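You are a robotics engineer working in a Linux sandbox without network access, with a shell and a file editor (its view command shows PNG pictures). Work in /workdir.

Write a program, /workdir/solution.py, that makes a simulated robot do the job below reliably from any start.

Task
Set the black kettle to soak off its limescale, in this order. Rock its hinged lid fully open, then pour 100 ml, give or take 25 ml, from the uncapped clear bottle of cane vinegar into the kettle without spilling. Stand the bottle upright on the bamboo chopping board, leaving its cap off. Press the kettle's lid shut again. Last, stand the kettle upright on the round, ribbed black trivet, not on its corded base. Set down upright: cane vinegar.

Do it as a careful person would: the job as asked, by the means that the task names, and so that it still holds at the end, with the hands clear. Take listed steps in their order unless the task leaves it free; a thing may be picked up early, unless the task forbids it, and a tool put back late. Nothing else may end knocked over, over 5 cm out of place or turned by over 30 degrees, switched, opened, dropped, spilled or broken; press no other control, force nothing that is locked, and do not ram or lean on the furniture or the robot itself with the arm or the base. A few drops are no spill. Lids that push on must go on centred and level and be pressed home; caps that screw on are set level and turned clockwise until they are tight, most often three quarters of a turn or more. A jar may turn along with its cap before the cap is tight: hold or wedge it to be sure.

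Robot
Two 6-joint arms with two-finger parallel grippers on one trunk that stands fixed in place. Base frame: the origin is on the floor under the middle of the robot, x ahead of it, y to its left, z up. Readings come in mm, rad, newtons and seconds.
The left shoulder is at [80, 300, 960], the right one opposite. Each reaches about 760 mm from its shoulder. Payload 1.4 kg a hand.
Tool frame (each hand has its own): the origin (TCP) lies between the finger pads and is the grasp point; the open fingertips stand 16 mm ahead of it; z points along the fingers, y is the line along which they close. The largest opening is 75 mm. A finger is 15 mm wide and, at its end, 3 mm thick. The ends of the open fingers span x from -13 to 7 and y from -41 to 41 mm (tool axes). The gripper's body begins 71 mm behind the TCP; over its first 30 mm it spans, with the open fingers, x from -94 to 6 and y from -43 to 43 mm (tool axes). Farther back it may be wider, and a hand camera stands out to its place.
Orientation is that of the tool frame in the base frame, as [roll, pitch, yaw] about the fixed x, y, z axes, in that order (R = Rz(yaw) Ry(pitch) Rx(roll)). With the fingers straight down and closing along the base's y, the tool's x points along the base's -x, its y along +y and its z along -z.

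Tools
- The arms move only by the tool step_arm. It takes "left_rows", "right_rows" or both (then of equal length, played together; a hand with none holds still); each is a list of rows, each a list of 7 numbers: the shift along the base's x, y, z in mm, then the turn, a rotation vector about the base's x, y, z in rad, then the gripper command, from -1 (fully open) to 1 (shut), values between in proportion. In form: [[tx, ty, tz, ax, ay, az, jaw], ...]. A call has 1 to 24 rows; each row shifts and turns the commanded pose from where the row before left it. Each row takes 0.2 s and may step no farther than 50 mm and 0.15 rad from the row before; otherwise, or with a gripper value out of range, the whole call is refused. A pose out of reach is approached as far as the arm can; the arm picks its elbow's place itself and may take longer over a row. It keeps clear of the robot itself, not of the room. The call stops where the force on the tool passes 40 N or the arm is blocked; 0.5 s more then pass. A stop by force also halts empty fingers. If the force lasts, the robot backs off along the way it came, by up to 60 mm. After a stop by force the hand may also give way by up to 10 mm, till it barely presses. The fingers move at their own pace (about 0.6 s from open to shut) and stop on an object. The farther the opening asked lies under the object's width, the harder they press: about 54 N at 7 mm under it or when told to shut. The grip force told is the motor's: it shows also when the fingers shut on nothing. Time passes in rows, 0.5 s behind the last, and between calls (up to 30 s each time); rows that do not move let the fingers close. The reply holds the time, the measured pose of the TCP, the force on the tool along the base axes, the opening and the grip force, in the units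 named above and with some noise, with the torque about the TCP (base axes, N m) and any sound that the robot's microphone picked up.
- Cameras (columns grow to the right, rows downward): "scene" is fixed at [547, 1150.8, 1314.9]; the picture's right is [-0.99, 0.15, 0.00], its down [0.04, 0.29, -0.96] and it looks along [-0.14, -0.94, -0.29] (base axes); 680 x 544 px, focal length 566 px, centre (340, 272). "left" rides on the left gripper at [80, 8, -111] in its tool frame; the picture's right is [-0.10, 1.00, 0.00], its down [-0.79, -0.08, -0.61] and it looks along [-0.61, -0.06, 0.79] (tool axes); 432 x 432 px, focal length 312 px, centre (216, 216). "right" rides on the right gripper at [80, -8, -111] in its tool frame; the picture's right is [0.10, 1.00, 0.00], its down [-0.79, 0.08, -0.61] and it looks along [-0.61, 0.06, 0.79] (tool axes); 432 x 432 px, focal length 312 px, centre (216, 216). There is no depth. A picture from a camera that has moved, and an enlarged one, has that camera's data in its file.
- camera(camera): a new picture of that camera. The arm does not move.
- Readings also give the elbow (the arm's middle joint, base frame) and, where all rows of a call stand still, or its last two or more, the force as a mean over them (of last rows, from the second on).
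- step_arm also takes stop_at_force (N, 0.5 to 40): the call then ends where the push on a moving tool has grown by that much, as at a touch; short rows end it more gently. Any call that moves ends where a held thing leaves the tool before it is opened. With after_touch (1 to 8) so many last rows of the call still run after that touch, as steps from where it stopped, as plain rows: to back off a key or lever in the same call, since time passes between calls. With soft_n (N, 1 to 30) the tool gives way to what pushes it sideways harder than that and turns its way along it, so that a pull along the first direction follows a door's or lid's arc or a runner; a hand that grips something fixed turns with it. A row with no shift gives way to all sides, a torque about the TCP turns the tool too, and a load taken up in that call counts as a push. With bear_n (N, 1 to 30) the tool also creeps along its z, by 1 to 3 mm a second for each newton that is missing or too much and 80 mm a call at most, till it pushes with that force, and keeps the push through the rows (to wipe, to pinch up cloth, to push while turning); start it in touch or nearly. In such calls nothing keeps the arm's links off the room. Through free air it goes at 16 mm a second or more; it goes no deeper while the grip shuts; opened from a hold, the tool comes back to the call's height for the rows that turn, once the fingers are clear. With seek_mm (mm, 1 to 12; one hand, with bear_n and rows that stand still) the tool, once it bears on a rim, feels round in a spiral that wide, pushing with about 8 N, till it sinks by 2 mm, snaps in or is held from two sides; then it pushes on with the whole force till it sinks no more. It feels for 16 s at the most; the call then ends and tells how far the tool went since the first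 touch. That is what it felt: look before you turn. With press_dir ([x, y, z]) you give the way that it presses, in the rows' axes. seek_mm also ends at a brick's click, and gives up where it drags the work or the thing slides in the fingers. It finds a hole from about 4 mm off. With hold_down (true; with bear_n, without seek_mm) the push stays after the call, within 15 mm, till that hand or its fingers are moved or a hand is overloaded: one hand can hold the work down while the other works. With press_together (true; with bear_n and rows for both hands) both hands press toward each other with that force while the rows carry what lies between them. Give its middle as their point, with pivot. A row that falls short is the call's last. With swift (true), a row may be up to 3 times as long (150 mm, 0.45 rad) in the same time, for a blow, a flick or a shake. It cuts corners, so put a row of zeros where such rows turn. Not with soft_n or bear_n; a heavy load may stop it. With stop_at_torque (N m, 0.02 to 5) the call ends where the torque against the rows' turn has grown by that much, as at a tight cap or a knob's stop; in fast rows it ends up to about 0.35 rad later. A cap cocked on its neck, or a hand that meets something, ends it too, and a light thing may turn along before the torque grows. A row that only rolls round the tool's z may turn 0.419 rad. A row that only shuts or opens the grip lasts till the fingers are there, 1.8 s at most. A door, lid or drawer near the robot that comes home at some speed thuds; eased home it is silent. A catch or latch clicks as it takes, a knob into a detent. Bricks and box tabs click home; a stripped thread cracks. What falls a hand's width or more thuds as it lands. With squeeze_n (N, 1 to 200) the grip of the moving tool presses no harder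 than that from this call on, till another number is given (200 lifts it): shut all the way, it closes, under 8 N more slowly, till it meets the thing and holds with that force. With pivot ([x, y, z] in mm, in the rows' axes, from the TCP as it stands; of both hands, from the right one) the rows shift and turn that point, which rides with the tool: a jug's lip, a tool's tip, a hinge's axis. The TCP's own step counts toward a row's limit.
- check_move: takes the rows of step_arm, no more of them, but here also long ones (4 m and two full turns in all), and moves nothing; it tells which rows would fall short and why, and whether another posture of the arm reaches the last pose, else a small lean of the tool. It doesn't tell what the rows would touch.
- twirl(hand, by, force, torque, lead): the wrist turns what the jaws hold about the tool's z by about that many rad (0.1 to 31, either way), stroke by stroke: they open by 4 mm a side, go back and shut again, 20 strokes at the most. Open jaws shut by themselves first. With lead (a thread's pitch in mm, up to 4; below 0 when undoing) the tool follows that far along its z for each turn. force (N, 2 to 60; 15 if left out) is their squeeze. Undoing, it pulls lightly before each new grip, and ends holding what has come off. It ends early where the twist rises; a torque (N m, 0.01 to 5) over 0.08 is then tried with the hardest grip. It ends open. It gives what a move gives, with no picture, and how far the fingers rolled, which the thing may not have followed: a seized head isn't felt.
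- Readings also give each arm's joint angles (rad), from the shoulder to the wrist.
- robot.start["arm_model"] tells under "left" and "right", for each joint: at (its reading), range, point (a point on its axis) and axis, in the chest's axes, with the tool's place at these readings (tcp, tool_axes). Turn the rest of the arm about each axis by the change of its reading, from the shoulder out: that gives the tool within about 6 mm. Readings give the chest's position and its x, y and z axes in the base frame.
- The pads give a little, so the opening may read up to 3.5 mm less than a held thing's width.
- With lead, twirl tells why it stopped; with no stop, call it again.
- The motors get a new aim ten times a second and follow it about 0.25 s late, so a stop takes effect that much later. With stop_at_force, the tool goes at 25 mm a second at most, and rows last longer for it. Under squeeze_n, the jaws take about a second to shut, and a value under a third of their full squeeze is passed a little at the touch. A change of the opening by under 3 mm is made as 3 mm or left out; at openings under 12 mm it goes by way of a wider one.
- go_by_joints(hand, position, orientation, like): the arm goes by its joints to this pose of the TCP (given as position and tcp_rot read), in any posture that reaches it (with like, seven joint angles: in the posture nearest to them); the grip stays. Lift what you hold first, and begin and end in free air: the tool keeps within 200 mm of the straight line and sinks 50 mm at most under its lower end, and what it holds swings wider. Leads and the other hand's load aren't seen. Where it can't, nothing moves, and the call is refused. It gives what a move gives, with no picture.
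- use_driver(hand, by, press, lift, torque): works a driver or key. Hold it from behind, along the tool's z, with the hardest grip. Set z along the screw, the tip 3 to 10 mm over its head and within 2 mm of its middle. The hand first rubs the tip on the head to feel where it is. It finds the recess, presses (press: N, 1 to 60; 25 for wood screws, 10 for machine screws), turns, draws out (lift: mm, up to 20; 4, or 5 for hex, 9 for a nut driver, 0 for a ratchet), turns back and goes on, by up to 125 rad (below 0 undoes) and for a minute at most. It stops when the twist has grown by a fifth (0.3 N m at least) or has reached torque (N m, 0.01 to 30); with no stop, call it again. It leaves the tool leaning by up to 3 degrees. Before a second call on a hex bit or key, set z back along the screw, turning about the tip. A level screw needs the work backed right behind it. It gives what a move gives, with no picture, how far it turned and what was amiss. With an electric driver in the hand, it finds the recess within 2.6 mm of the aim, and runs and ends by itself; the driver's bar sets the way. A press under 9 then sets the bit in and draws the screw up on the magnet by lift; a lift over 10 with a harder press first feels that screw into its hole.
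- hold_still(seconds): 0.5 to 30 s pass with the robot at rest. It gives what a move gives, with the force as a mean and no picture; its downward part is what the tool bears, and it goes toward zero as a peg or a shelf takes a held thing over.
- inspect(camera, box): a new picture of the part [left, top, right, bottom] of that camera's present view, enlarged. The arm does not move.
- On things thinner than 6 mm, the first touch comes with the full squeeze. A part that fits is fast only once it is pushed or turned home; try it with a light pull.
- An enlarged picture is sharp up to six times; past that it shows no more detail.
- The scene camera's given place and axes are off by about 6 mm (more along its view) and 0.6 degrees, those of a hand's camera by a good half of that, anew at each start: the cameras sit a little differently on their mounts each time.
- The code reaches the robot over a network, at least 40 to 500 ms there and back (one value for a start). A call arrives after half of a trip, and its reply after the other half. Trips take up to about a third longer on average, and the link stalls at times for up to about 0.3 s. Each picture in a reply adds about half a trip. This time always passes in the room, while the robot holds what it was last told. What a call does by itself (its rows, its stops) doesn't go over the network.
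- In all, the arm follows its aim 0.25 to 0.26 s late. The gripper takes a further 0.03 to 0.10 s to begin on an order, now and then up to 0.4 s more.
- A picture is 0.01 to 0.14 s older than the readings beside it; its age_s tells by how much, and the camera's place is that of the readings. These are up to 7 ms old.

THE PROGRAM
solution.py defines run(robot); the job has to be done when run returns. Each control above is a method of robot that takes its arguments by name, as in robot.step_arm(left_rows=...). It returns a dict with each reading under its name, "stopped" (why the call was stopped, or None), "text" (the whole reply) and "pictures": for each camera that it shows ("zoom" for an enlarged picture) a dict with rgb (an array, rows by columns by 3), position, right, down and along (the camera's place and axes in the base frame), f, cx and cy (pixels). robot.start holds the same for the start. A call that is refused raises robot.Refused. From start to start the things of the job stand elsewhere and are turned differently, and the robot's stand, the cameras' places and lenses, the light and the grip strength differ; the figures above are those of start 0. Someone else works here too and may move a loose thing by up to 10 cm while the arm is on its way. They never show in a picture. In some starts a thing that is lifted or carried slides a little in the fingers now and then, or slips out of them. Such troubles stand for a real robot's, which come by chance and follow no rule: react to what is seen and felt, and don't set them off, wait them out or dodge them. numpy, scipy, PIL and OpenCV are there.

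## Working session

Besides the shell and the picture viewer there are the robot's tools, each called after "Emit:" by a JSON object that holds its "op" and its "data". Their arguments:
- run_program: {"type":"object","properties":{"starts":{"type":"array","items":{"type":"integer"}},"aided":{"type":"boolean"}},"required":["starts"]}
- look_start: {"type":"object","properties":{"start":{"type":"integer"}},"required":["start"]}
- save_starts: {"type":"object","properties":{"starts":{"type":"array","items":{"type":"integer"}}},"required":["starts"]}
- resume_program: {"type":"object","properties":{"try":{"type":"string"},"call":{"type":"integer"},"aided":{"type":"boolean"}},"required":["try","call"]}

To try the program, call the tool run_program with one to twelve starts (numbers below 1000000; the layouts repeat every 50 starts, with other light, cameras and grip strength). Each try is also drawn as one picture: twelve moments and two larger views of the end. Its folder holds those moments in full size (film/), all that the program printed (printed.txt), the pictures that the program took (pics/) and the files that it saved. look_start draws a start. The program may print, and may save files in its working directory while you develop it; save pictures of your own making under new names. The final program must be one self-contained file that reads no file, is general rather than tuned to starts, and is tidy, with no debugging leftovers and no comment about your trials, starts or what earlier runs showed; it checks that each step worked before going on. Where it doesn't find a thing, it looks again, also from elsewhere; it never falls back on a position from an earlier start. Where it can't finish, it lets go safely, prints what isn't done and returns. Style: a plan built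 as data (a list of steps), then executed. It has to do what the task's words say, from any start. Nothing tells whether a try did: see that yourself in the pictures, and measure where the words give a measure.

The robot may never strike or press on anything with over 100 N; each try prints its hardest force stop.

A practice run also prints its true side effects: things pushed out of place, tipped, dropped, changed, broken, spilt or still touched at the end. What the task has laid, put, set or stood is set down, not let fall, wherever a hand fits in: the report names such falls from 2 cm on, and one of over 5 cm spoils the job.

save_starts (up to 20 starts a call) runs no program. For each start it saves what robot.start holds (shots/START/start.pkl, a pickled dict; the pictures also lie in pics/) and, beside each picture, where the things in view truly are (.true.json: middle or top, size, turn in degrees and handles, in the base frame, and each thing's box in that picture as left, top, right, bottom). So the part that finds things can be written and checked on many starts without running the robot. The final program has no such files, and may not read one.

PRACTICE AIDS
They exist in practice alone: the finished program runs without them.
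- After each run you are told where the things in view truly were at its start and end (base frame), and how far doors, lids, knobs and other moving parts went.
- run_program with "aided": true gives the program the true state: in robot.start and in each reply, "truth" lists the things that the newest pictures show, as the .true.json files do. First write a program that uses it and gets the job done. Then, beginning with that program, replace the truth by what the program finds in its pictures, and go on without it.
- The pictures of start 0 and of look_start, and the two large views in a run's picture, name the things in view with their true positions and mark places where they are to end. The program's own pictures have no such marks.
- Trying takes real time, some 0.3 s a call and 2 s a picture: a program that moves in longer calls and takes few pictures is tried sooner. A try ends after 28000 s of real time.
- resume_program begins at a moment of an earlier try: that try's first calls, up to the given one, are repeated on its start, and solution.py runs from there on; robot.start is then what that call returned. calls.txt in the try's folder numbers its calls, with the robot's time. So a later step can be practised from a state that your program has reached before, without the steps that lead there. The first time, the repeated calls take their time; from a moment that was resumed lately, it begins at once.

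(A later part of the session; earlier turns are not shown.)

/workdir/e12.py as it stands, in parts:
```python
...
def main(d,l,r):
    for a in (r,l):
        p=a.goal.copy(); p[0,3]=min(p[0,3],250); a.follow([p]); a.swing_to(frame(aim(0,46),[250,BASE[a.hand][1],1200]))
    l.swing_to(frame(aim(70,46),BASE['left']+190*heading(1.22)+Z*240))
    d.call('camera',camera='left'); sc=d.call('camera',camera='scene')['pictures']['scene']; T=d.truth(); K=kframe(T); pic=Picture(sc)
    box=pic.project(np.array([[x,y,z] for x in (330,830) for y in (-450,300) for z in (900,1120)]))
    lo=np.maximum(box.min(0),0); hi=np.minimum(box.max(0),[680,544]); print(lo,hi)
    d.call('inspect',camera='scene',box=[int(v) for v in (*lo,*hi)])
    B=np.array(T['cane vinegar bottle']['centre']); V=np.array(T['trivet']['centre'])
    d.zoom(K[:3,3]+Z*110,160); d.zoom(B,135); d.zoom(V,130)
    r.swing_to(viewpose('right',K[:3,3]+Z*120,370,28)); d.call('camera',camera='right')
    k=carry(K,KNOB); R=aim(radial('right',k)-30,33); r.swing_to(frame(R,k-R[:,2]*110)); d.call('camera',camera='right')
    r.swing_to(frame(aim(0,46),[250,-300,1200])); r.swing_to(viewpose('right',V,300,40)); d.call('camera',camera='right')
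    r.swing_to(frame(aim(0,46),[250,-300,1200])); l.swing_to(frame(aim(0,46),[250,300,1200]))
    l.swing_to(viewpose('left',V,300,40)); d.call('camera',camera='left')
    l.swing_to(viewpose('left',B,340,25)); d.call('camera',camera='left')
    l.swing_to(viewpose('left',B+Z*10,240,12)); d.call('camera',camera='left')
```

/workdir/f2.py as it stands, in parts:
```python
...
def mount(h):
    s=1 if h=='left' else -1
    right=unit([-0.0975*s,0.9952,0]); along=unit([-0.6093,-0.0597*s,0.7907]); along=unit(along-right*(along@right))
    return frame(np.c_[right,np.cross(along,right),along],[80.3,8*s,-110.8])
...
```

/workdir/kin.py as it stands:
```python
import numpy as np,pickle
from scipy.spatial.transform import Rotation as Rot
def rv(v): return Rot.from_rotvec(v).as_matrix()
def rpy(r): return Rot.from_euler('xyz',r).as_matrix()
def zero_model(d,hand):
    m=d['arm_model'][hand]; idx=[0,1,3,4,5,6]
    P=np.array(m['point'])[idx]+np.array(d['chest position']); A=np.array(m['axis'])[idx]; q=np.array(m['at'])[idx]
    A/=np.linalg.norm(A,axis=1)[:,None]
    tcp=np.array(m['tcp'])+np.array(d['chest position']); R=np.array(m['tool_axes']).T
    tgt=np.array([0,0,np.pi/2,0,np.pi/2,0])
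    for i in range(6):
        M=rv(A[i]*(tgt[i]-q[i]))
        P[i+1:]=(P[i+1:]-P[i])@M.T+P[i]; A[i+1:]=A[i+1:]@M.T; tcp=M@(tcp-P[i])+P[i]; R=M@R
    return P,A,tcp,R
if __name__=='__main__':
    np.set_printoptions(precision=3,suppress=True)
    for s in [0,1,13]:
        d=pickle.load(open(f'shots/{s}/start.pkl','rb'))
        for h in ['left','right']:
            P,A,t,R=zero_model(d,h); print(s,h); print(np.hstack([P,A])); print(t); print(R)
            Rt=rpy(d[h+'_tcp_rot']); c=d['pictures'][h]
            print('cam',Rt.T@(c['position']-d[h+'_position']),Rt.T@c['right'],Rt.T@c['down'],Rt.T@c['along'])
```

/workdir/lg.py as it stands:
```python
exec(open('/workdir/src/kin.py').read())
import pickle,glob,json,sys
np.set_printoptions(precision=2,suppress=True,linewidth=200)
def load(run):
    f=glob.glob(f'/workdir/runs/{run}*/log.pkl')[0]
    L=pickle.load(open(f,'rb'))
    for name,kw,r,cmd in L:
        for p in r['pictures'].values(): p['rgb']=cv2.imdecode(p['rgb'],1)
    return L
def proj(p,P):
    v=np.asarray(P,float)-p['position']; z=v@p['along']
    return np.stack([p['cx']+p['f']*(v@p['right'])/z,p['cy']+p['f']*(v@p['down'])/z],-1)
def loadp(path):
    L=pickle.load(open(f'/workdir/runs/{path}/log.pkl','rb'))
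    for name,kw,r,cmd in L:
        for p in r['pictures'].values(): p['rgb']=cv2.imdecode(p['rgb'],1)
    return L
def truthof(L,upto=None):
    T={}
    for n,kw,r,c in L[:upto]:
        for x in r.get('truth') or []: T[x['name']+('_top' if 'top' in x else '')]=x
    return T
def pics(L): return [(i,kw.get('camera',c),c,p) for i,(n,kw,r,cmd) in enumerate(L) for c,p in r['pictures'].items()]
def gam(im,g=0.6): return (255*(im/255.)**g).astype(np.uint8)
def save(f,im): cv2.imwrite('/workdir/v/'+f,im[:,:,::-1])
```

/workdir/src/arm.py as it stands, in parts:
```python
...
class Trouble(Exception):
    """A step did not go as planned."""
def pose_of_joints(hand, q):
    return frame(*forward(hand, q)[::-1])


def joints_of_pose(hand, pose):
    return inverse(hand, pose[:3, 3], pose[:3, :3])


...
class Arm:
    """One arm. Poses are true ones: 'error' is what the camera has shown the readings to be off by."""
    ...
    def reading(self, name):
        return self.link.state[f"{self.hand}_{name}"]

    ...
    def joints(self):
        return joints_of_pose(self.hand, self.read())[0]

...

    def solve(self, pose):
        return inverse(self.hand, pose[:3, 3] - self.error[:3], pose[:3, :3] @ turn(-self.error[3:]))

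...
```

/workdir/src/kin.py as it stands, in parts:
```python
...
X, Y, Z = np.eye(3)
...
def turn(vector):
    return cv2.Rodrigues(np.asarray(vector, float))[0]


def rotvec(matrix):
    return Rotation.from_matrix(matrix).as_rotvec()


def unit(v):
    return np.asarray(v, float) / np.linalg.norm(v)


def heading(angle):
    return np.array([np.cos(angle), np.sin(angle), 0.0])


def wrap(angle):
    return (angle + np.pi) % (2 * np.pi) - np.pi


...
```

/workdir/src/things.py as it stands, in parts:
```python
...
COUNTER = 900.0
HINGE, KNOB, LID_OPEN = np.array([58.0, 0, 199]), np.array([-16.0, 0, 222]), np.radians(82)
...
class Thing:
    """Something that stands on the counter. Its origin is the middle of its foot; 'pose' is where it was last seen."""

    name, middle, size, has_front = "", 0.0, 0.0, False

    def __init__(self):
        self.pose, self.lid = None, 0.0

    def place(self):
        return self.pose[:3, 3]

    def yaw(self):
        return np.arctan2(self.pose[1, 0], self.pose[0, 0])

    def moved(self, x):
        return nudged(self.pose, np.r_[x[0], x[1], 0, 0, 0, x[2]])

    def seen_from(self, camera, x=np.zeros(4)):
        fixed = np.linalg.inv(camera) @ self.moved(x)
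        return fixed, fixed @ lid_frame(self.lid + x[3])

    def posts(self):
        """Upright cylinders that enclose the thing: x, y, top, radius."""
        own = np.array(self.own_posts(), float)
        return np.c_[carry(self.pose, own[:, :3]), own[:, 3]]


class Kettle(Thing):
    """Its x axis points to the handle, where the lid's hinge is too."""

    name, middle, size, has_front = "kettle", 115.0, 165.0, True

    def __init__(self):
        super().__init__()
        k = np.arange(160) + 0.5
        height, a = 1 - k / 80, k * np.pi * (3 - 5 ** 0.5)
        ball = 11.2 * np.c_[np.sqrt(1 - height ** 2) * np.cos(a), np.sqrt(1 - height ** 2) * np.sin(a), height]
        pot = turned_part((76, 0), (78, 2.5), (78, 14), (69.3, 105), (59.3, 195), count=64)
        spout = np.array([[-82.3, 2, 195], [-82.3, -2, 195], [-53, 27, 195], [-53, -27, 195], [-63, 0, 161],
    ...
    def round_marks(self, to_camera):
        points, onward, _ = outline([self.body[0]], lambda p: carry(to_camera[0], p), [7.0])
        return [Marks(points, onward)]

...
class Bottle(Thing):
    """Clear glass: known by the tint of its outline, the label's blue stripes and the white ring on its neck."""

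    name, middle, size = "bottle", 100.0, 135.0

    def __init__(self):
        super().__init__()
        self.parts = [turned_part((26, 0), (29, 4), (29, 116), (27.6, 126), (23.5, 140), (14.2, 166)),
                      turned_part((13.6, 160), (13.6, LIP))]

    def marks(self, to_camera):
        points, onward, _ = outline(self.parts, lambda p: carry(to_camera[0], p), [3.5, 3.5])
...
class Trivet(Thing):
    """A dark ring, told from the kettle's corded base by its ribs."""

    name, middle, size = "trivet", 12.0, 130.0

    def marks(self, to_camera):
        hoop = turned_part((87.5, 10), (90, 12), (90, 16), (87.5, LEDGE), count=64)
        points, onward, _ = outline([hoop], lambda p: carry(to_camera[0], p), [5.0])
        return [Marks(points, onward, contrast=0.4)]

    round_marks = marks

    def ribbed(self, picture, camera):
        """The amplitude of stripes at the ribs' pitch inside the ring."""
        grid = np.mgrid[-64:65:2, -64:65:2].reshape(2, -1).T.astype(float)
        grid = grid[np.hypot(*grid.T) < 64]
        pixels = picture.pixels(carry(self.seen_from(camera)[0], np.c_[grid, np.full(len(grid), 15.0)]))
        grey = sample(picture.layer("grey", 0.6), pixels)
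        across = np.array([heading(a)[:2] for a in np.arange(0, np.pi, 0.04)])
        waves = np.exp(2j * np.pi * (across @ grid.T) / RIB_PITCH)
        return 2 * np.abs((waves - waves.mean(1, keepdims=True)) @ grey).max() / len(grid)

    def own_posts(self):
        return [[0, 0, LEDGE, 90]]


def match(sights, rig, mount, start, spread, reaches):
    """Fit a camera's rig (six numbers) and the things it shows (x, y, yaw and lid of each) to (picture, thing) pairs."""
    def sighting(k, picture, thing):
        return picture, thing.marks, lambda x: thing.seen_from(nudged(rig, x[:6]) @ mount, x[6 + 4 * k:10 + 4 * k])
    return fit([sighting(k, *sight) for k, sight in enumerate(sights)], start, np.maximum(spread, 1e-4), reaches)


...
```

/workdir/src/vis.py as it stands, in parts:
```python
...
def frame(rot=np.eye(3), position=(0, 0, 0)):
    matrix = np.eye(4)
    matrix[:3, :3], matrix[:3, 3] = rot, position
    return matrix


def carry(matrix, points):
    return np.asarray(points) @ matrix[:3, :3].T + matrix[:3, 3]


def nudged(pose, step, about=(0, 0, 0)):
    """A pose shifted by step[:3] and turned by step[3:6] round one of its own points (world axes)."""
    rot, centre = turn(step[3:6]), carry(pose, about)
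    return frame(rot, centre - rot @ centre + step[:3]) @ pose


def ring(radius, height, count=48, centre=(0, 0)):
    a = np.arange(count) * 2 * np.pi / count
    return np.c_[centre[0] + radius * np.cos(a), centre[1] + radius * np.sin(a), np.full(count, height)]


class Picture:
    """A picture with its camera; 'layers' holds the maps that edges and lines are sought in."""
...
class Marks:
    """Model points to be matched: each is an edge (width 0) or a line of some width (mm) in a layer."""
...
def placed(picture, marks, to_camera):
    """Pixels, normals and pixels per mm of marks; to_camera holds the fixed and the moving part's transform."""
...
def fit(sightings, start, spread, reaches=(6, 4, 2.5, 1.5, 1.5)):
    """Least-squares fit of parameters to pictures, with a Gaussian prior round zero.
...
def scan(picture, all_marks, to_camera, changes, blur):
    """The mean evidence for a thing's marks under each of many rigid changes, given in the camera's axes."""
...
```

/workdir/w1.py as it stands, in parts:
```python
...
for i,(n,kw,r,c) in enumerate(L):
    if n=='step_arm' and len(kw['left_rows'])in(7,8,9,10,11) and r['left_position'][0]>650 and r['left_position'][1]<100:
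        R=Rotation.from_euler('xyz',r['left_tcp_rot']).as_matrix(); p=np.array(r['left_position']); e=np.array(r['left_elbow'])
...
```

```bash
cd /workdir && python3 - <<'E'
s=open('src/things.py').read()
i=s.index('def match(')
open('src/things.py','w').write(s[:i].rstrip()+'\n')
E
cat > src/eyes.py <<'E'


# ---------------------------------------------------------------- looking

WORK_AREA = ((320, 840), (-480, 330))
FINGER = np.array([[-50.6, 39.9, -35.2], [-18.5, 37.9, 1.7], [-5.6, 37.8, 15.8], [6.2, 38.2, 16.6],
                   [4.8, 41.0, 14.2], [5.0, 45.4, -11.3], [5.8, 57.4, -41.7]])


def match(sights, rig, mount, start, spread, reaches):
    """Fit a camera's rig (six numbers) and the things it shows (x, y, yaw and lid of each) to (picture, thing) pairs."""
    def sighting(k, picture, thing):
        return picture, thing.marks, lambda x: thing.seen_from(nudged(rig, x[:6]) @ mount, x[6 + 4 * k:10 + 4 * k])
    return fit([sighting(k, *sight) for k, sight in enumerate(sights)], start, np.maximum(spread, 1e-4), reaches)


def search(picture, camera, thing, level):
    """The likeliest poses of a thing within the work area, the best first."""
    (x0, x1), (y0, y1) = WORK_AREA
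    places = np.mgrid[x0:x1:thing.grain, y0:y1:thing.grain].reshape(2, -1).T
    poses = np.tile(np.eye(4), (len(places), 1, 1))
    poses[:, :3, :3] = Rotation.from_rotvec(np.outer(np.arctan2(*(camera[:2, 3] - places).T[::-1]), Z)).as_matrix()
    poses[:, :2, 3], poses[:, 2, 3] = places, level
    to_camera = np.linalg.inv(camera) @ poses
    model = to_camera[np.argmin(np.linalg.norm(places - places.mean(0), axis=1))]
    scores = scan(picture, thing.round_marks((model, model)), (model, model), to_camera @ np.linalg.inv(model),
                  0.4 * thing.grain)
    for _ in range(5):
        best = np.argmax(scores)
        yield poses[best]
        scores[np.linalg.norm(places - places[best], axis=1) < 60] = -1


def likeliest(picture, camera, thing, guesses):
    """Of some changes to a thing (x, y, yaw, lid), those whose outline the picture bears out most come first."""
    shifts = np.array([frame(position=(u, v, 0)) for u in (-2.5, 0, 2.5) for v in (-2.5, 0, 2.5)])
    scores = []
    for guess in guesses:
        to_camera = thing.seen_from(camera, guess)
        marks = thing.marks(to_camera)
        blur = np.clip(1.8 * picture.f / to_camera[0][2, 3], 1, 4).round()
        scores.append((scan(picture, marks, to_camera, shifts, blur).max() - 0.4) * len(marks[0].points))
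    return np.asarray(guesses)[np.argsort(scores)[::-1]]


class SceneCamera:
    """The fixed camera: it finds things anywhere on the counter, to a centimetre or two."""

    def __init__(self, link):
        self.link = link
        self.whole = Picture(link.state["pictures"]["scene"])
        self.pose = self.whole.pose

    def zoom(self, points):
        pixels = self.whole.pixels(carry(np.linalg.inv(self.pose), points))
        size = np.array(self.whole.rgb.shape[1::-1])
        low = np.clip(pixels.min(0), 0, size - 20)
        box = np.r_[low, np.clip(pixels.max(0), low + 20, size)]
        return Picture(self.link.call("inspect", camera="scene", box=[int(v) for v in box])["pictures"]["zoom"])

    def close_up(self, thing):
        corners = np.array([(s, 0, t) for s in (-1, 1) for t in (-1, 1)]) * thing.size
        return self.zoom(thing.place() + thing.middle * Z + corners)

    def confirm(self, thing, picture=None, slack=30.0):
        """Look where a thing is thought to be; if it is there, correct its pose and return the picture."""
        picture = picture or self.close_up(thing)
        turning = np.array([0.25, 0.1]) * thing.has_front
        spread = np.r_[2, 2, 4, 0.0005, 0.0005, 0.0005, slack, slack, turning]
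        span = np.arange(-slack, slack + 1, 0.7 * thing.grain)
        guesses = [np.array([u, v, 0, 0]) for u in span for v in span]
        here = thing.seen_from(self.pose)
        changes = np.array([frame(position=self.pose[:3, :3].T @ guess[:3]) for guess in guesses])
        scores = scan(picture, thing.marks(here), here, changes, 0.7 * thing.grain)
        x, (share,), _ = match([(picture, thing)], self.pose, np.eye(4), np.r_[np.zeros(6), guesses[np.argmax(scores)]],
                               spread, (8, 5, 3, 2, 1.5))
        if share < thing.least_share or not thing.genuine(picture, self.pose, x[6:]):
            return None
        thing.pose, thing.lid, thing.share = thing.moved(x[6:]), thing.lid + x[9], share
        return picture

    def find(self, thing, wide, level=COUNTER):
        """Search the work area for a thing. Returns a close picture of it, or None."""
        for pose in search(wide, self.pose, thing, level):
            thing.pose, rivals = pose, [(pose, thing.lid)]
            picture = self.close_up(thing)
            if thing.has_front:
                guesses = [(0, 0, yaw, lid - thing.lid) for yaw in np.arange(0, 6.28, 0.25) for lid in (0, LID_OPEN)]
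                rivals = [(thing.moved(x), thing.lid + x[3]) for x in likeliest(picture, self.pose, thing, guesses)[:3]]
            found = []
            for thing.pose, thing.lid in rivals:
                if self.confirm(thing, picture, 18.0):
                    count = len(thing.marks(thing.seen_from(self.pose))[0].points)
                    found.append(((thing.share - 0.5) * count, thing.pose, thing.lid))
            if found:
                _, thing.pose, thing.lid = max(found, key=lambda rival: rival[0])
                return picture
        return None

    def wide(self):
        return self.zoom([(x, y, z) for x in WORK_AREA[0] for y in WORK_AREA[1] for z in (COUNTER, COUNTER + 260)])

    def calibrate(self, sights):
        """Things of known size that stand on the counter show how the camera is tilted."""
        spread = np.r_[4, 4, 4, 0.007, 0.007, 0.007, np.concatenate([np.r_[40, 40, 0.2 * t.has_front, 0] for _, t in sights])]
        given = self.whole.pose
        start = np.r_[(self.pose - given)[:3, 3], rotvec(self.pose[:3, :3] @ given[:3, :3].T), np.zeros(4 * len(sights))]
        x, _, _ = match(sights, given, np.eye(4), start, spread, (5, 4, 3, 2, 1.5, 1.2))
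        self.pose = nudged(given, x[:6])
        for k, (_, thing) in enumerate(sights):
            thing.pose = thing.moved(x[6 + 4 * k:])


class HandCamera:
    """The camera on a gripper: it shows where a thing is from the fingers, and how the hand truly points."""

    def __init__(self, link, arm):
        self.link, self.arm, self.last = link, arm, None
        side = 1 if arm.hand == "left" else -1
        right, along = unit([-0.0975 * side, 0.9952, 0]), np.array([-0.6093, -0.0597 * side, 0.7907])
        along = unit(along - right * (along @ right))
        self.mount = frame(np.c_[right, np.cross(along, right), along], [80.3, 8 * side, -110.8])

    def shoot(self):
        return self.link.call("camera", camera=self.arm.hand)["pictures"][self.arm.hand]

    def calibrate(self, shots):
        """The open fingers' outlines show how the camera sits on its mount."""
        run = np.r_[0, np.cumsum(np.linalg.norm(np.diff(FINGER, axis=0), axis=1))]
        a, b = (np.stack([np.interp(np.arange(0.5, run[-1] - 1, 1.5) + d, run, c) for c in FINGER.T], 1) for d in (0, 0.5))
        marks = Marks(np.vstack([a, a * (1, -1, 1)]), np.vstack([b, (2 * a - b) * (1, -1, 1)]))
        sightings = [(Picture(shot), lambda _: [marks], lambda x: [np.linalg.inv(nudged(self.mount, x))] * 2) for shot in shots]
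        x, shares, _ = fit(sightings, np.zeros(6), [2.5, 2.5, 2.5, 0.004, 0.004, 0.004], (7, 5, 3, 2, 1.5, 1))
        if max(shares) > 0.5:
            self.mount = nudged(self.mount, x)

    def take(self):
        """A picture in which the gripper's own parts count as unseen."""
        picture = Picture(self.shoot())
        finger = np.vstack([FINGER, [[6, 66, -60], [-60, 66, -70], [-60, 40, -45]]])
        finger = finger + Y * (self.arm.reading("finger_gap") - 75) / 2
        hidden = np.zeros(picture.seen.shape, np.uint8)
        for part in (finger, finger * (1, -1, 1), [[8, -90, -64], [8, 90, -64], [-90, 90, -80], [-90, -90, -80]]):
            cv2.fillPoly(hidden, [picture.pixels(carry(np.linalg.inv(self.mount), part)).round().astype(np.int32)], 1)
        picture.seen = 1 - cv2.dilate(hidden, np.ones((9, 9))).astype(np.float32)
        return picture

    def look(self, thing, slack, twist=0.1, swing=0.03):
        """Correct a thing's pose and the hand's from a picture. Slack (mm), twist and swing (rad) are the doubts
        about the thing's place, yaw and lid."""
        arm, picture = self.arm, self.take()
        doubt = 0.045 if self.last is None else min(0.045, 0.012 + 0.04 * np.abs(arm.joints() - self.last).max())
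        rig = frame(arm.pose()[:3, :3], arm.read()[:3, 3])
        camera = rig @ self.mount
        here = thing.seen_from(camera)
        middle = carry(here[0], thing.middle * Z)
        span = np.arange(-1, 1.01, 1 / 14) * (2.2 * doubt + 2 * slack / middle[2])
        depths = np.linspace(-2, 2, 5) * slack * (slack > 5)
        steps = np.array([(*(depth * unit(middle)), u, v, roll) for u in span for v in span
                          for roll in (-doubt, 0, doubt) for depth in set(depths)])
        changes = np.tile(np.eye(4), (len(steps), 1, 1))
        changes[:, :3, :3], changes[:, :3, 3] = Rotation.from_rotvec(steps[:, 3:]).as_matrix(), steps[:, :3]
        best = changes[np.argmax(scan(picture, thing.marks(here), here, changes, 2.0))]
        seen = camera @ np.linalg.inv(best) @ np.linalg.inv(self.mount)
        start = np.r_[(seen - rig)[:3, 3], rotvec(seen[:3, :3] @ rig[:3, :3].T), np.zeros(4)]
        spread = np.r_[3, 3, 3.5, doubt, doubt, doubt, slack, slack, np.array([twist, swing]) * thing.has_front]
        x, (share,), _ = match([(picture, thing)], rig, self.mount, start, spread, (7, 6, 4, 3, 2, 1.5, 1.2))
        self.debug = (picture, thing.seen_from(nudged(rig, x[:6]) @ self.mount, x[6:]), thing, x, share)
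        if share < thing.least_share or np.abs(x[:6] / spread[:6]).max() > 4.5:
            raise Trouble(f"the {thing.name} is not where it was last seen")
        arm.correct(nudged(rig, x[:6]))
        thing.pose, thing.lid, self.last = thing.moved(x[6:]), thing.lid + x[9], arm.joints()
        return picture
E
python3 - <<'E'
s=open('/workdir/src/things.py').read()
s=s.replace('''    name, middle, size, has_front = "", 0.0, 0.0, False
''','''    name, middle, size, grain, least_share, has_front = "", 0.0, 0.0, 0.0, 0.0, False
''')
s=s.replace("self.pose, self.lid = None, 0.0","self.pose, self.lid, self.share = None, 0.0, 0.0")
s=s.replace('name, middle, size, has_front = "kettle", 115.0, 165.0, True','name, middle, size, grain, least_share, has_front = "kettle", 135.0, 190.0, 6.0, 0.55, True')
s=s.replace('name, middle, size = "bottle", 100.0, 135.0','name, middle, size, grain, least_share = "bottle", 100.0, 135.0, 3.0, 0.45')
s=s.replace('name, middle, size = "trivet", 12.0, 130.0','name, middle, size, grain, least_share = "trivet", 12.0, 130.0, 5.0, 0.45')
s=s.replace('''    def posts(self):''','''    def genuine(self, picture, camera, x):
        return True

    def posts(self):''')
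s=s.replace('''    def ribbed(self, picture, camera):
        """The amplitude of stripes at the ribs' pitch inside the ring."""''','''    def genuine(self, picture, camera, x):''').replace("self.seen_from(camera)[0], np.c_[grid","self.seen_from(camera, x)[0], np.c_[grid")
s=s.replace("        return 2 * np.abs((waves - waves.mean(1, keepdims=True)) @ grey).max() / len(grid)","        self.ribs = 2 * np.abs((waves - waves.mean(1, keepdims=True)) @ grey).max() / len(grid)\n        return self.ribs > 0.08")
open('/workdir/src/things.py','w').write(s)
s=open('/workdir/src/arm.py').read()
s=s.replace('''    def solve(self, pose):''','''    def correct(self, true):
        """Take in where the tool truly is; its goal stays the same in terms of the joints."""
        aimed, read = self.solve(self.goal)[0], self.read()
        self.error = np.r_[(true - read)[:3, 3], rotvec(read[:3, :3].T @ true[:3, :3])]
        goal = pose_of_joints(self.hand, aimed)
        self.goal = frame(goal[:3, :3] @ turn(self.error[3:]), goal[:3, 3] + self.error[:3])

    def solve(self, pose):''')
open('/workdir/src/arm.py','w').write(s)
E
cat > off.py <<'E'
exec(open('lg.py').read())
for f in ['vis','arm','things','eyes']: exec(open(f'src/{f}.py').read())
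def overlay(pic,tc,thing):
    k=2 if pic.rgb.shape[0]<500 else 1.5
    im=cv2.resize(gam(pic.rgb,.75),None,fx=k,fy=k,interpolation=cv2.INTER_CUBIC); im[cv2.resize(pic.seen,im.shape[1::-1])<.5]//=2
    for m,c in zip(thing.marks(tc),[(255,0,0),(255,128,0),(255,255,0),(255,255,0),(255,0,255)]):
        if len(m.points):
            for p in placed(pic,m,tc)[0]: cv2.circle(im,tuple(int(round(v)) for v in np.clip((p+.5)*k-.5,-999,2999)),1,c,-1)
    return im
def kaxis(T): return np.array(T['kettle']['centre'][:2])-28*heading(np.radians(T['kettle']['yaw']))[:2]
def tile(ims,cols,h=500):
    ims=[cv2.resize(i,(int(i.shape[1]*h/i.shape[0]),h),interpolation=cv2.INTER_AREA) for i in ims]; W=max(i.shape[1] for i in ims)
    ims=[np.pad(i,((0,0),(0,W-i.shape[1]),(0,0))) for i in ims]
    while len(ims)%cols: ims.append(ims[0]*0)
    return np.vstack([np.hstack(ims[i:i+cols]) for i in range(0,len(ims),cols)])
E
cat > t2.py <<'E'
exec(open('off.py').read())
import time
class Fake:
    def __init__(s,L): s.L=L; s.state=L[0][2]; s.Z=[(kw['box'],r) for n,kw,r,c in L if n=='inspect']
    def call(s,name,camera,box=None):
        if name=='camera': return s.shot
        d=[np.abs(np.subtract(b,box).reshape(2,2).mean(0)).max() for b,r in s.Z[1:]]
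        return s.Z[1+int(np.argmin(d))][1] if min(d)<22 and box[2]-box[0]<220 else s.Z[0][1]
ims=[]
for s in (4,8,13,7,12,14,16,19):
    L=loadp(f'021_start{s}'); T=truthof(L,8); f=Fake(L); sc=SceneCamera(f); K,V,B=Kettle(),Trivet(),Bottle(); t=time.time()
    tr={K:kaxis(T),V:T['trivet']['centre'][:2],B:T['cane vinegar bottle']['centre'][:2]}
    w=sc.wide(); S=[(sc.find(th,w),th) for th in (K,V)]; sc.calibrate(S); S.append((sc.find(B,w),B)); sc.calibrate(S)
    print(s,*['%s %.2f'%((th.place()[:2]-tr[th]).round(),th.share) for th in tr],'yaw %.0f lid %.0f rib %.2f'%(np.degrees(wrap(K.yaw()-np.radians(T['kettle']['yaw']))),np.degrees(K.lid),V.ribs),'%.1fs'%(time.time()-t))
    P=pics(L)
    for h,things in (('right',(K,K,V)),('left',(None,V,B,B))):
        f.state=L[0][2]; a=Arm(f,h); e=HandCamera(f,a); Q=[(i,p) for i,cam,c,p in P if c==h]; e.calibrate([Q[0][1],Q[1][1]])
        for (i,p),th in zip(Q[1:],things):
            if th is None or (s==13 and h=='right' and th is V): continue
            f.state=[L[j][2] for j in range(i) if 'left_position' in L[j][2]][-1]; f.shot=L[i][2]; a.goal=a.pose(); t=time.time()
            try: e.look(th,10)
            except Trouble as err: print('   FAIL')
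            print('     ',h,th.name,'%.2f'%e.debug[4],(th.place()[:2]-tr[th]).round(),a.error[:3].round(1),np.degrees(a.error[3:]).round(1),'yaw %.0f'%np.degrees(wrap(K.yaw()-np.radians(T['kettle']['yaw']))) if th is K else '','%.1fs'%(time.time()-t))
            if s in (8,16): ims.append(overlay(*e.debug[:3]))
save('m.png',tile(ims,4))
E
python3 t2.py
```

```text
4 [ 6. -9.] 0.59 [  1. -10.] 0.94 [ 2. -6.] 0.69 yaw 2 lid 1 rib 0.34 1.2s
      right kettle 0.81 [  9. -13.] [-0.3  0.3  1.1] [ 0.4  2.8 -2.1] yaw -2 0.2s
      right kettle 0.60 [13. -7.] [-0.4 -0.6 -1.2] [ 1.   3.5 -2.8] yaw -6 0.3s
      right trivet 0.98 [ 2. -0.] [-0.  -0.9 -3. ] [-0.2  3.5 -1.5]  0.1s
      left trivet 0.95 [1. 5.] [ 0.1 -0.5  0.9] [-1.2 -0.3  1.1]  0.1s
      left bottle 0.83 [2. 7.] [ 0.  -1.2 -1. ] [-1.1 -0.8  1.8]  0.2s
      left bottle 0.84 [1. 6.] [ 0.   0.1 -0.7] [-1.2 -0.6  2.1]  0.2s
8 [-5. 17.] 0.58 [-1. 12.] 0.94 [-2. 11.] 0.75 yaw -1 lid -0 rib 0.15 1.2s
      right kettle 0.82 [-0.  5.] [-0.4  1.1  2.1] [-0.2 -0.5 -2.5] yaw 2 0.2s
      right kettle 0.76 [4. 4.] [-0.4  0.2  1.3] [-1.3 -1.1 -0.9] yaw 2 0.2s
      right trivet 0.97 [-1.  3.] [0.  0.8 2.1] [ 0.4 -0.2 -2.7]  0.1s
      left trivet 0.94 [ 0. -0.] [-0.1  0.3 -1.4] [-1.1  1.2  0.2]  0.1s
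      left bottle 0.70 [-2.  8.] [ 0.   0.3 -3.1] [-1.4  2.1  0.3]  0.2s
      left bottle 0.69 [-2.  4.] [-0.   0.4 -3.5] [-1.7  1.6  0.3]  0.2s
13 [-2. 11.] 0.63 [ 2. 10.] 0.85 [2. 8.] 0.65 yaw 1 lid -1 rib 0.22 1.2s
      right kettle 0.82 [1. 3.] [-0.2  0.7 -1.9] [ 1.6 -0.8 -3.5] yaw 0 0.2s
      right kettle 0.86 [ 5. -1.] [-0.4  0.3  1.2] [ 0.8 -2.1 -4.2] yaw -3 0.2s
      left trivet 0.98 [ 1. -2.] [0.  1.1 0.4] [-1.   0.7 -1.3]  0.1s
      left bottle 0.67 [2. 2.] [ 0.   0.5 -1.6] [-1.   0.5 -1.8]  0.2s
      left bottle 0.69 [5. 1.] [-0.2  0.1 -3.4] [-1.  -0.5 -1.8]  0.2s
7 [-4.  2.] 0.58 [-1. -1.] 0.48 [-2. -2.] 0.68 yaw -1 lid -5 rib 0.47 1.2s
      right kettle 0.75 [5. 3.] [-0.8 -0.1 -2.5] [ 0.8 -0.7 -0.2] yaw 1 0.3s
      right kettle 0.70 [ 4. -0.] [ 0.1  0.3 -1. ] [ 0.7 -0.3 -1.1] yaw -0 0.2s
      right trivet 0.98 [-1.  4.] [-0.1 -0.4  0.3] [ 0.3  0.8 -0.6]  0.1s
      left trivet 0.98 [-2. -9.] [ 0.1  1.2 -2.7] [-1.3  3.6 -1.1]  0.1s
      left bottle 0.75 [-1. -3.] [-0.1  0.1 -7.6] [-1.1  3.4 -1.3]  0.2s
      left bottle 0.76 [ 1. -4.] [ -0.1   0.  -10.6] [-1.   3.4 -1.7]  0.2s
12 [ 5. -9.] 0.80 [  4. -11.] 0.62 [  2. -12.] 0.68 yaw -10 lid -0 rib 0.56 1.1s
      right kettle 0.77 [ 4. -5.] [ 0.2 -0.3  3.4] [ 2.8 -1.5  1.7] yaw -0 0.2s
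      right kettle 0.75 [-1. -6.] [0.4 0.  3.1] [ 2.6 -2.   1.3] yaw -1 0.2s
      right trivet 0.99 [ 3. -5.] [ 0.1 -0.5  2.2] [ 2.  -0.9  1.9]  0.1s
      left trivet 0.97 [-0.  3.] [ 0.3 -0.7  3.6] [-2.3 -2.9  1.3]  0.1s
      left bottle 0.75 [-0. -2.] [ 0.2 -0.9  4.2] [-1.3 -3.2  1.4]  0.2s
      left bottle 0.65 [4. 1.] [-0.4 -0.2  7.6] [-0.6 -3.1  1.2]  0.2s
14 [-7. -5.] 0.74 [-5.  1.] 0.80 [-7. -0.] 0.71 yaw 2 lid -1 rib 0.15 1.2s
      right kettle 0.84 [ 3. -7.] [-0.9  0.1  3.4] [ 1.7 -2.2 -2.3] yaw -3 0.2s
      right kettle 0.75 [ 5. -2.] [-0.1 -0.5  6.8] [ 1.1 -1.9 -0.9] yaw -4 0.2s
      right trivet 0.98 [ 1. -6.] [-0.6  0.7  2.9] [ 2.8 -1.1 -2.7]  0.1s
      left trivet 0.96 [ 0. -7.] [ 0.1  0.1 -0.2] [-0.1  1.8 -0. ]  0.1s
      left bottle 0.69 [-1. -3.] [-0.5  0.3 -4.1] [-0.   1.8 -0.1]  0.2s
      left bottle 0.68 [ 3. -2.] [-0.3 -0.1 -6.6] [ 0.2  0.9 -0.4]  0.2s
16 [4. 8.] 0.68 [3. 6.] 0.88 [3. 3.] 0.77 yaw -0 lid 1 rib 0.12 1.2s
      right kettle 0.78 [7. 2.] [-0.3  0.6  2.9] [-1.3 -0.  -1. ] yaw 1 0.2s
      right kettle 0.68 [10. -2.] [-0.2  0.3 -0.8] [-1.   0.8 -2.4] yaw -0 0.3s
      right trivet 0.97 [2. 4.] [ 0.1  0.2 -0. ] [-1.6  0.4 -2.3]  0.1s
      left trivet 0.92 [-1. -6.] [0.3 0.9 1.1] [ 0.5  0.3 -1.7]  0.1s
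      left bottle 0.74 [ 0. -5.] [ 0.2  0.8 -1.2] [ 0.9  0.4 -2.7]  0.2s
      left bottle 0.65 [ 4. -4.] [-0.3 -0.1 -2.2] [ 1.5 -0.4 -3.2]  0.2s
19 [-21.   5.] 0.68 [-15.   5.] 0.93 [-14.   2.] 0.73 yaw -1 lid -1 rib 0.16 1.2s
      right kettle 0.86 [ 2. -2.] [-2.   0.6  4. ] [-0.  -2.8 -1.3] yaw -1 0.2s
      right kettle 0.78 [ 5. -0.] [-0.3 -0.1  4.5] [-0.9 -2.2  0.4] yaw -2 0.2s
      right trivet 0.98 [ 1. -3.] [-1.5  0.7  2.5] [ 1.1 -1.8 -1.9]  0.1s
      left trivet 0.93 [ -1. -11.] [ 0.2  0.7 -3.9] [ 0.3  3.2 -2.1]  0.1s
      left bottle 0.79 [-3. -4.] [-1.   0.5 -8.1] [ 0.2  3.6 -2.3]  0.2s
      left bottle 0.73 [-3. -6.] [ -0.    0.1 -10.1] [ 0.3  3.5 -2.5]  0.2s
```

View /workdir/v/m.png

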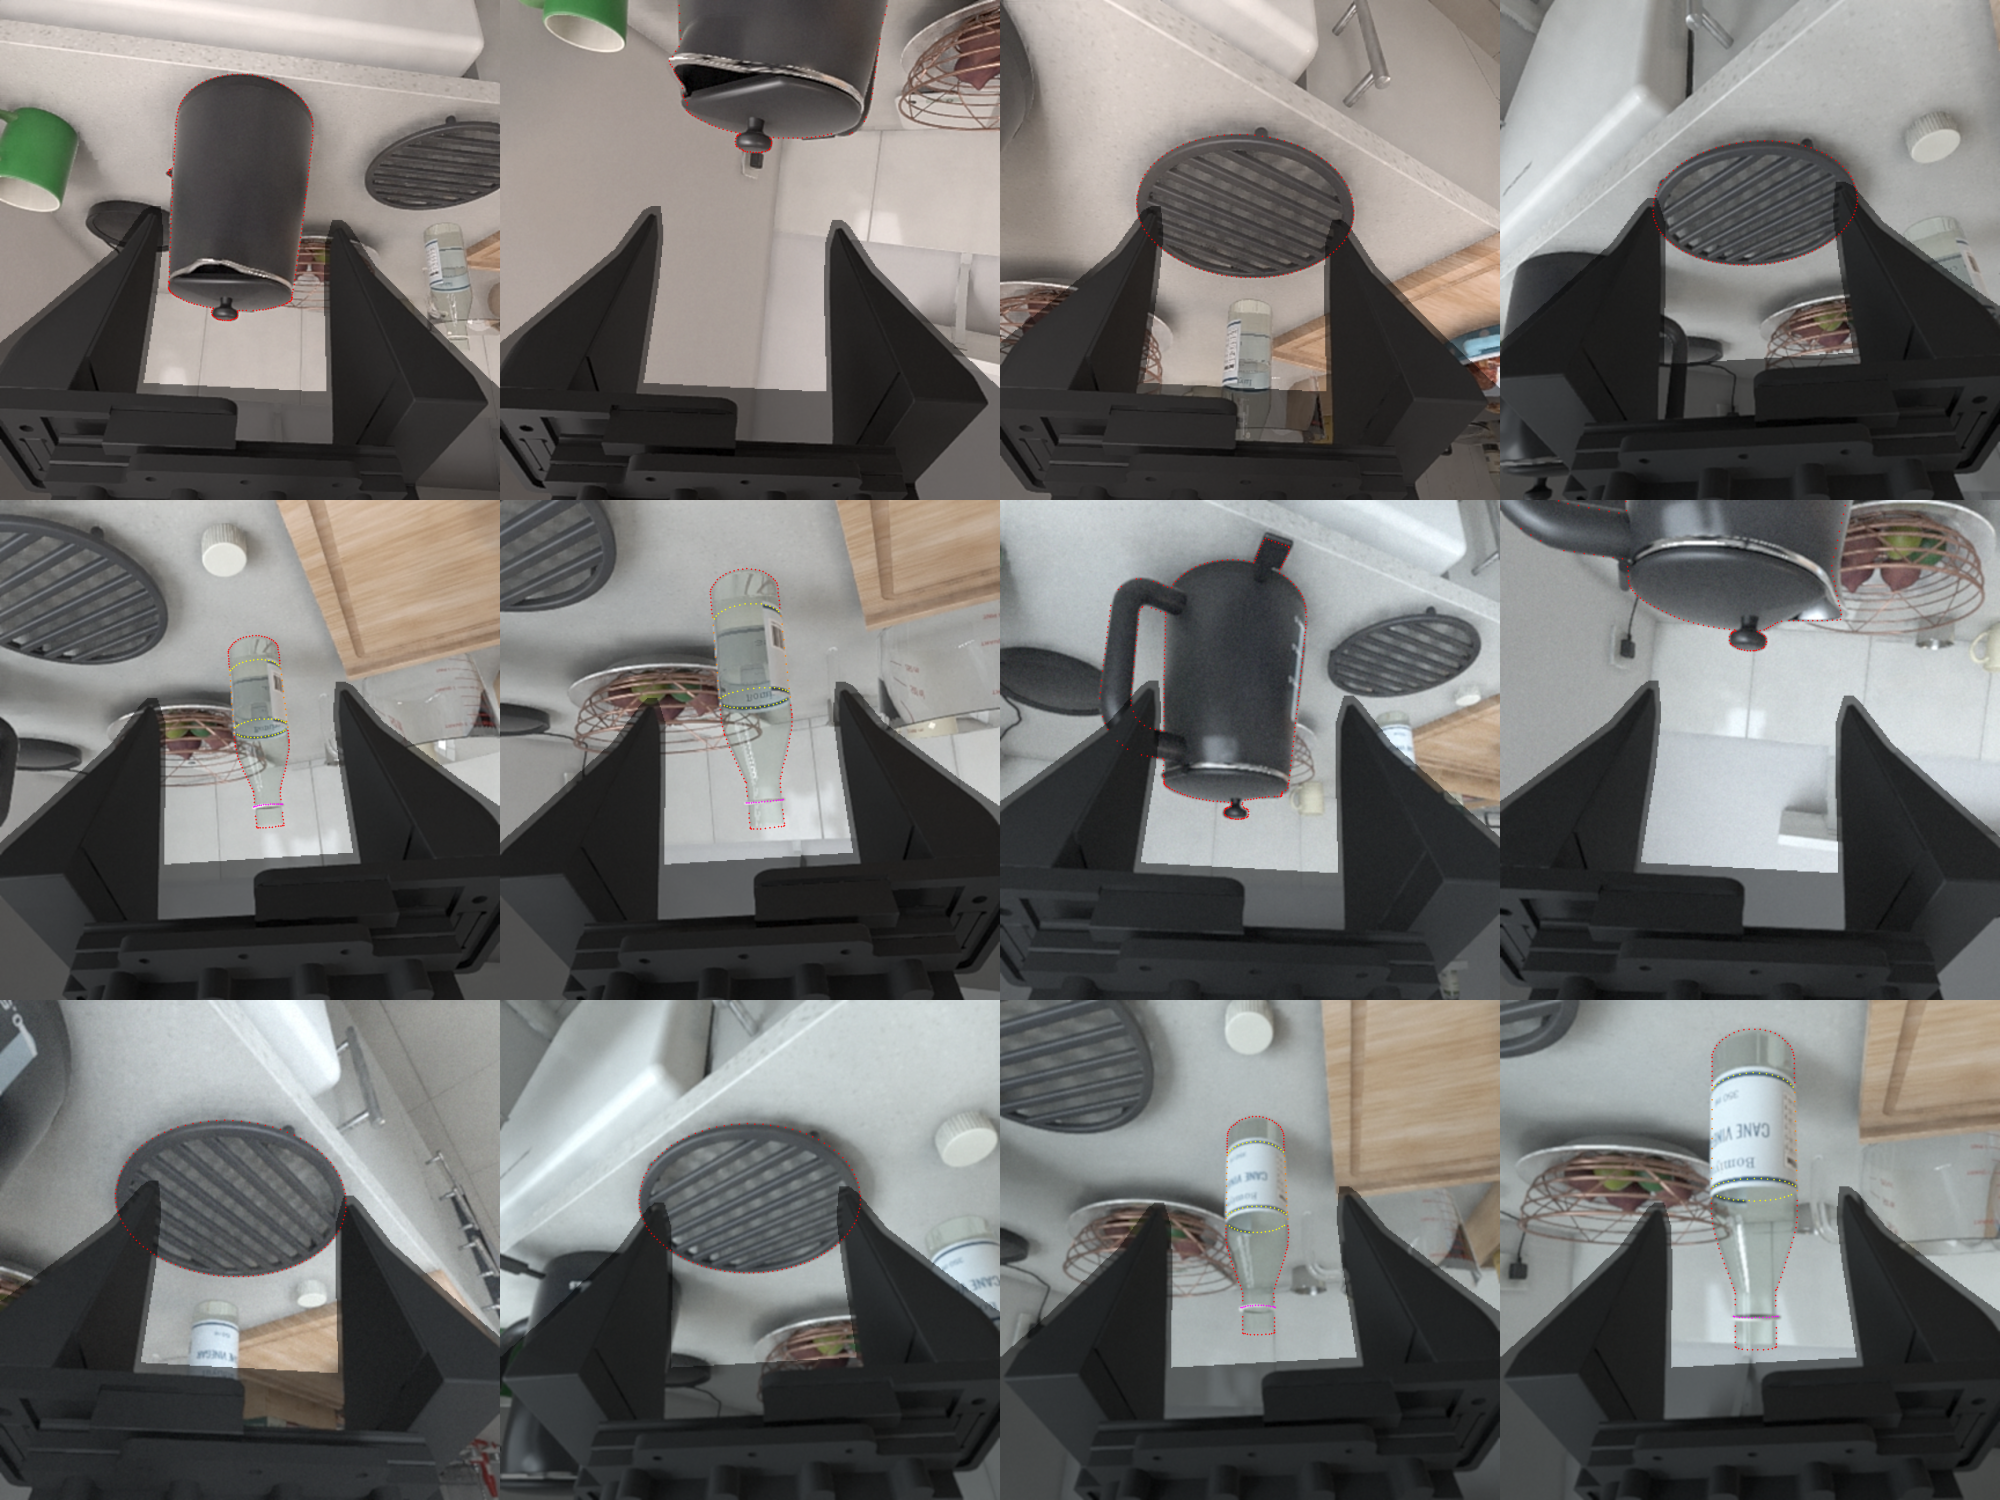

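```bash
cd /workdir && cat > t3.py <<'E'
exec(open('off.py').read())
class Fake:
    def __init__(s,L): s.state=L[0][2]
    def call(s,name,camera,box=None): return s.shot
for s in (4,8,7,12,14,16,19):
    L=loadp(f'021_start{s}'); T=truthof(L,8); f=Fake(L); K,V,B=Kettle(),Trivet(),Bottle(); P=pics(L)
    def reset():
        K.pose=frame(turn(Z*np.radians(T['kettle']['yaw'])),[*kaxis(T),900]); K.lid=0; V.pose=frame(position=[*T['trivet']['centre'][:2],900]); B.pose=frame(position=[*T['cane vinegar bottle']['centre'][:2],900])
    for h,things in (('right',(K,K,V)),('left',(None,V,B,B))):
        f.state=L[0][2]; a=Arm(f,h); e=HandCamera(f,a); Q=[(i,p) for i,cam,c,p in P if c==h]; e.calibrate([Q[0][1],Q[1][1]])
        for (i,p),th in zip(Q[1:],things):
            if th is None: continue
            reset(); f.state=[L[j][2] for j in range(i) if 'left_position' in L[j][2]][-1]; f.shot=L[i][2]; a.goal=a.pose()
            pic=e.look(th,5); reset(); rig=a.pose()
            x,sh,C=match([(pic,t) for t in (K,V,B)],rig,e.mount,np.zeros(18),np.r_[10,10,10,.03,.03,.03,[.4,.4,.008,0]*3],(6,5,4,3,2,1.5,1.2))
            true=nudged(rig,x[:6]); q=a.joints(); dq=joints_of_pose(h,true)[0]-q; rd=a.read(); hd=heading(q[0]); d=(true-rd)[:3,3]
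            print(s,h[0],th.name[0],np.round(sh,1),'q',np.degrees(q).round(),'dq',np.degrees(dq).round(1),'dp(out,left,up)',np.round([d@hd,d@np.cross(Z,hd),d[2]],1))
E
python3 t3.py
```

```text
4 r k [0.8 1.  0.8] q [-2. 10. 57. 83. -0.  0.] dq [ 0.5  2.4 -3.4  4.1  0.9 -4.1] dp(out,left,up) [-4.4  2.4 -2.6]
4 r k [0.7 0.  0. ] q [ 13.  38.  26.  78. -36.  28.] dq [ -0.1   6.8 -11.9   9.9   0.7  -3.3] dp(out,left,up) [-3.  -1.1 -5.2]
4 r t [0.  1.  0.8] q [27. 34. 48. 79. -0.  0.] dq [-0.8  4.8 -7.5  6.2  1.3 -5.5] dp(out,left,up) [-1.5 -6.9 -3.4]
4 l t [0.9 1.  0.8] q [-35.  39.  39.  81.   0.  -0.] dq [-0.1  0.6 -1.1  0.2  0.1  3. ] dp(out,left,up) [2.4 2.  0.7]
4 l b [1.  1.  0.8] q [-29.  34.  40.  68.   0.  -0.] dq [-0.2 -0.   0.2 -0.7 -0.1  3. ] dp(out,left,up) [2.4 0.  0.6]
4 l b [0.7 1.  0.8] q [-29.  41.  44.  46.   0.  -0.] dq [-0.2 -0.5  1.2 -1.3 -0.3  2.9] dp(out,left,up) [ 1.3 -0.6 -0.1]
8 r k [0.8 1.  0.7] q [-1. -3. 72. 81.  0. -0.] dq [ 0.9 -0.1 -0.4  0.1 -1.2 -0.9] dp(out,left,up) [-0.1  0.4  2.1]
8 r k [0.7 0.  0. ] q [ 18.   8.  61.  66. -39.  32.] dq [ 0.5 -1.6  2.2 -1.4 -1.  -0.2] dp(out,left,up) [-3.5  0.8  1.4]
8 r t [0.3 1.  0.6] q [24. 39. 41. 82.  0. -0.] dq [ 0.5 -0.2 -0.1 -0.  -1.  -1. ] dp(out,left,up) [0.2 0.1 1.7]
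8 l t [0.9 0.8 0.6] q [-35.  39.  40.  76.   0.  -0.] dq [-0.8  1.2 -1.1  0.7  1.8  0.1] dp(out,left,up) [ 1.3 -1.  -4.8]
8 l b [0.9 1.  0.7] q [-20.  29.  48.  65.  -0.   0.] dq [-0.7  0.4  0.8 -0.2  1.2  0.3] dp(out,left,up) [ 0.2 -2.5 -7.3]
8 l b [0.  1.  0.7] q [-20.  43.  37.  54.  -0.   0.] dq [-0.2  1.2 -1.3  0.9  0.7  1. ] dp(out,left,up) [ 1.2  1.  -5.5]
7 r k [0.7 1.  0.6] q [11. -3. 72. 82. -0.  0.] dq [-0.9  0.2 -1.1  1.4  0.4 -0.5] dp(out,left,up) [-3.2 -3.9  2.3]
7 r k [0.7 0.  0. ] q [ 31.  12.  57.  66. -38.  31.] dq [ 0.7 -0.5  0.9  0.1 -1.1 -0.5] dp(out,left,up) [-3.   2.2 -1. ]
7 r t [0.4 1.  0.9] q [35. 40. 40. 82. -0.  0.] dq [-0.1  1.1 -2.3  2.1 -0.7  0. ] dp(out,left,up) [-2.2 -2.5  1. ]
7 l t [0.9 1.  0.5] q [-30.  28.  60.  74.   0.  -0.] dq [ 0.7  3.3 -4.8  5.1  1.2 -1.6] dp(out,left,up) [-3.9  7.4 -2.7]
7 l b [0.  1.  0.8] q [-11.  20.  58.  70.   0.   0.] dq [-0.2  3.  -3.2  3.3  1.5 -2.3] dp(out,left,up) [-0.1  1.2 -8.6]
7 l b [0.  1.  0.8] q [-11.  21.  73.  39.   0.   0.] dq [ 0.   2.1 -1.7  2.4  1.3 -2.2] dp(out,left,up) [ -0.8   2.2 -11.9]
12 r k [0.7 1.  0.8] q [ 3. -7. 75. 82.  0. -0.] dq [ 0.5 -1.  -0.  -0.1 -1.6  1.3] dp(out,left,up) [-2.7 -1.3  5. ]
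12 r k [0.7 0.  0. ] q [ 24.   8.  63.  65. -39.  32.] dq [ 1.5  0.6 -1.3  0.8 -3.   1.7] dp(out,left,up) [0.6 3.6 5.1]
12 r t [0.4 1.  0.6] q [34. 17. 74. 70.  0.  0.] dq [ 1.1 -0.4 -0.2  0.  -2.1  1.7] dp(out,left,up) [0.1 2.3 3.4]
12 l t [0.7 1.  0.7] q [-38.  24.  66.  73.   0.   0.] dq [-1.7 -2.5  3.2 -3.5  2.9 -1.6] dp(out,left,up) [ 2.  -4.7  3.5]
12 l b [0.5 1.  0.8] q [-20.  18.  61.  69.   0.  -0.] dq [-1.5 -3.2  4.5 -4.4  2.8 -1.2] dp(out,left,up) [ 0.5 -3.6  4.2]
12 l b [0.  0.7 0.7] q [-20.  19.  76.  38.   0.  -0.] dq [-2.2 -3.1  4.1 -3.9  4.4 -2. ] dp(out,left,up) [-3.3 -7.5  7.7]
14 r k [0.8 0.5 0. ] q [-3. -0. 70. 81. -0.  0.] dq [ 1.1 -2.6  2.3 -1.8 -1.3 -3.1] dp(out,left,up) [-4.3 -0.2  4. ]
14 r k [0.7 0.  0. ] q [ 12.  14.  54.  66. -38.  30.] dq [ 1.  -0.5 -1.6  1.6 -1.3 -2.4] dp(out,left,up) [-7.4  2.7 10.6]
14 r t [0.  1.  0.8] q [31. 32. 53. 77. -0.  0.] dq [ 1.8 -0.4  0.  -0.6 -2.8 -2.9] dp(out,left,up) [2.3 3.  3.3]
14 l t [0.8 0.8 0.6] q [-33.  35.  48.  79.  -0.  -0.] dq [ 0.1  0.4 -0.   0.8  0.8 -0.8] dp(out,left,up) [-3.   2.1 -3.5]
14 l b [0.  1.  0.7] q [-17.  21.  57.  70.   0.  -0.] dq [ 0.2  0.5  0.1  0.8  0.2 -0.7] dp(out,left,up) [-2.   1.5 -5.1]
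14 l b [0.  1.  0.7] q [-17.  21.  73.  39.   0.  -0.] dq [ 0.2 -0.4  1.8 -0.7 -0.2 -0.3] dp(out,left,up) [-3.3  1.  -7. ]
16 r k [0.7 0.9 0.8] q [ 16. -28.  92.  83.  -0.   0.] dq [-1.1 -0.8 -0.4  1.3  2.1 -1.6] dp(out,left,up) [-7.   1.3  2.4]
16 r k [0.7 0.  0. ] q [ 42.  -6.  76.  70. -42.  37.] dq [ 1.6  0.2 -1.   2.6  0.  -0. ] dp(out,left,up) [-4.7  8.5 -0.3]
16 r t [0.3 1.  0.9] q [42. 15. 77. 69. -0.  0.] dq [-0.3 -0.6  0.7  0.2  1.3 -1.4] dp(out,left,up) [-3.8  0.9 -0.2]
16 l t [0.7 0.9 0.5] q [-37.   6.  88.  68.  -0.  -0.] dq [ 0.7 -0.4  0.   0.8 -0.  -3.7] dp(out,left,up) [-3.7  1.3  1.6]
16 l b [0.  1.  0.7] q [-15.   2.  80.  66.  -0.  -0.] dq [ 0.3 -0.6  1.1 -0.4  0.  -4.7] dp(out,left,up) [-1.9 -1.6 -2. ]
16 l b [0.  0.8 0.7] q [-15.   4.  95.  35.  -0.   0.] dq [ 0.3 -1.6  2.7 -1.7 -0.  -4.6] dp(out,left,up) [-4.7 -1.1 -2.6]
19 r k [0.9 0.2 0.3] q [-5. -3. 71. 82. -0.  0.] dq [ 0.2 -3.4  3.2 -2.7  0.2 -1.9] dp(out,left,up) [-4.3 -0.1  3.8]
19 r k [0.8 0.  0. ] q [ 12.   9.  60.  65. -38.  32.] dq [ 0.4 -2.9  2.8 -2.  -0.  -1.3] dp(out,left,up) [-7.1  2.1  7.3]
19 r t [0.  1.  0.6] q [23. 38. 43. 81. -0.  0.] dq [ 1.1 -2.7  4.1 -3.  -1.4 -1.1] dp(out,left,up) [-0.8  3.7  3. ]
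19 l t [0.9 0.9 0.8] q [-35.  35.  44.  77.  -0.  -0.] dq [ 0.6  2.4 -3.3  3.7  0.5 -2.8] dp(out,left,up) [-4.5  3.9 -6. ]
19 l b [0.  1.  0.8] q [-19.  32.  46.  64.  -0.   0.] dq [ 0.5  2.9 -3.7  3.8 -0.1 -2.7] dp(out,left,up) [-2.   1.8 -9.9]
19 l b [0.  1.  0.8] q [-19.  36.  48.  49.  -0.   0.] dq [ 0.7  3.1 -4.3  4.2 -0.3 -2.7] dp(out,left,up) [ -0.9   3.7 -11.3]
```

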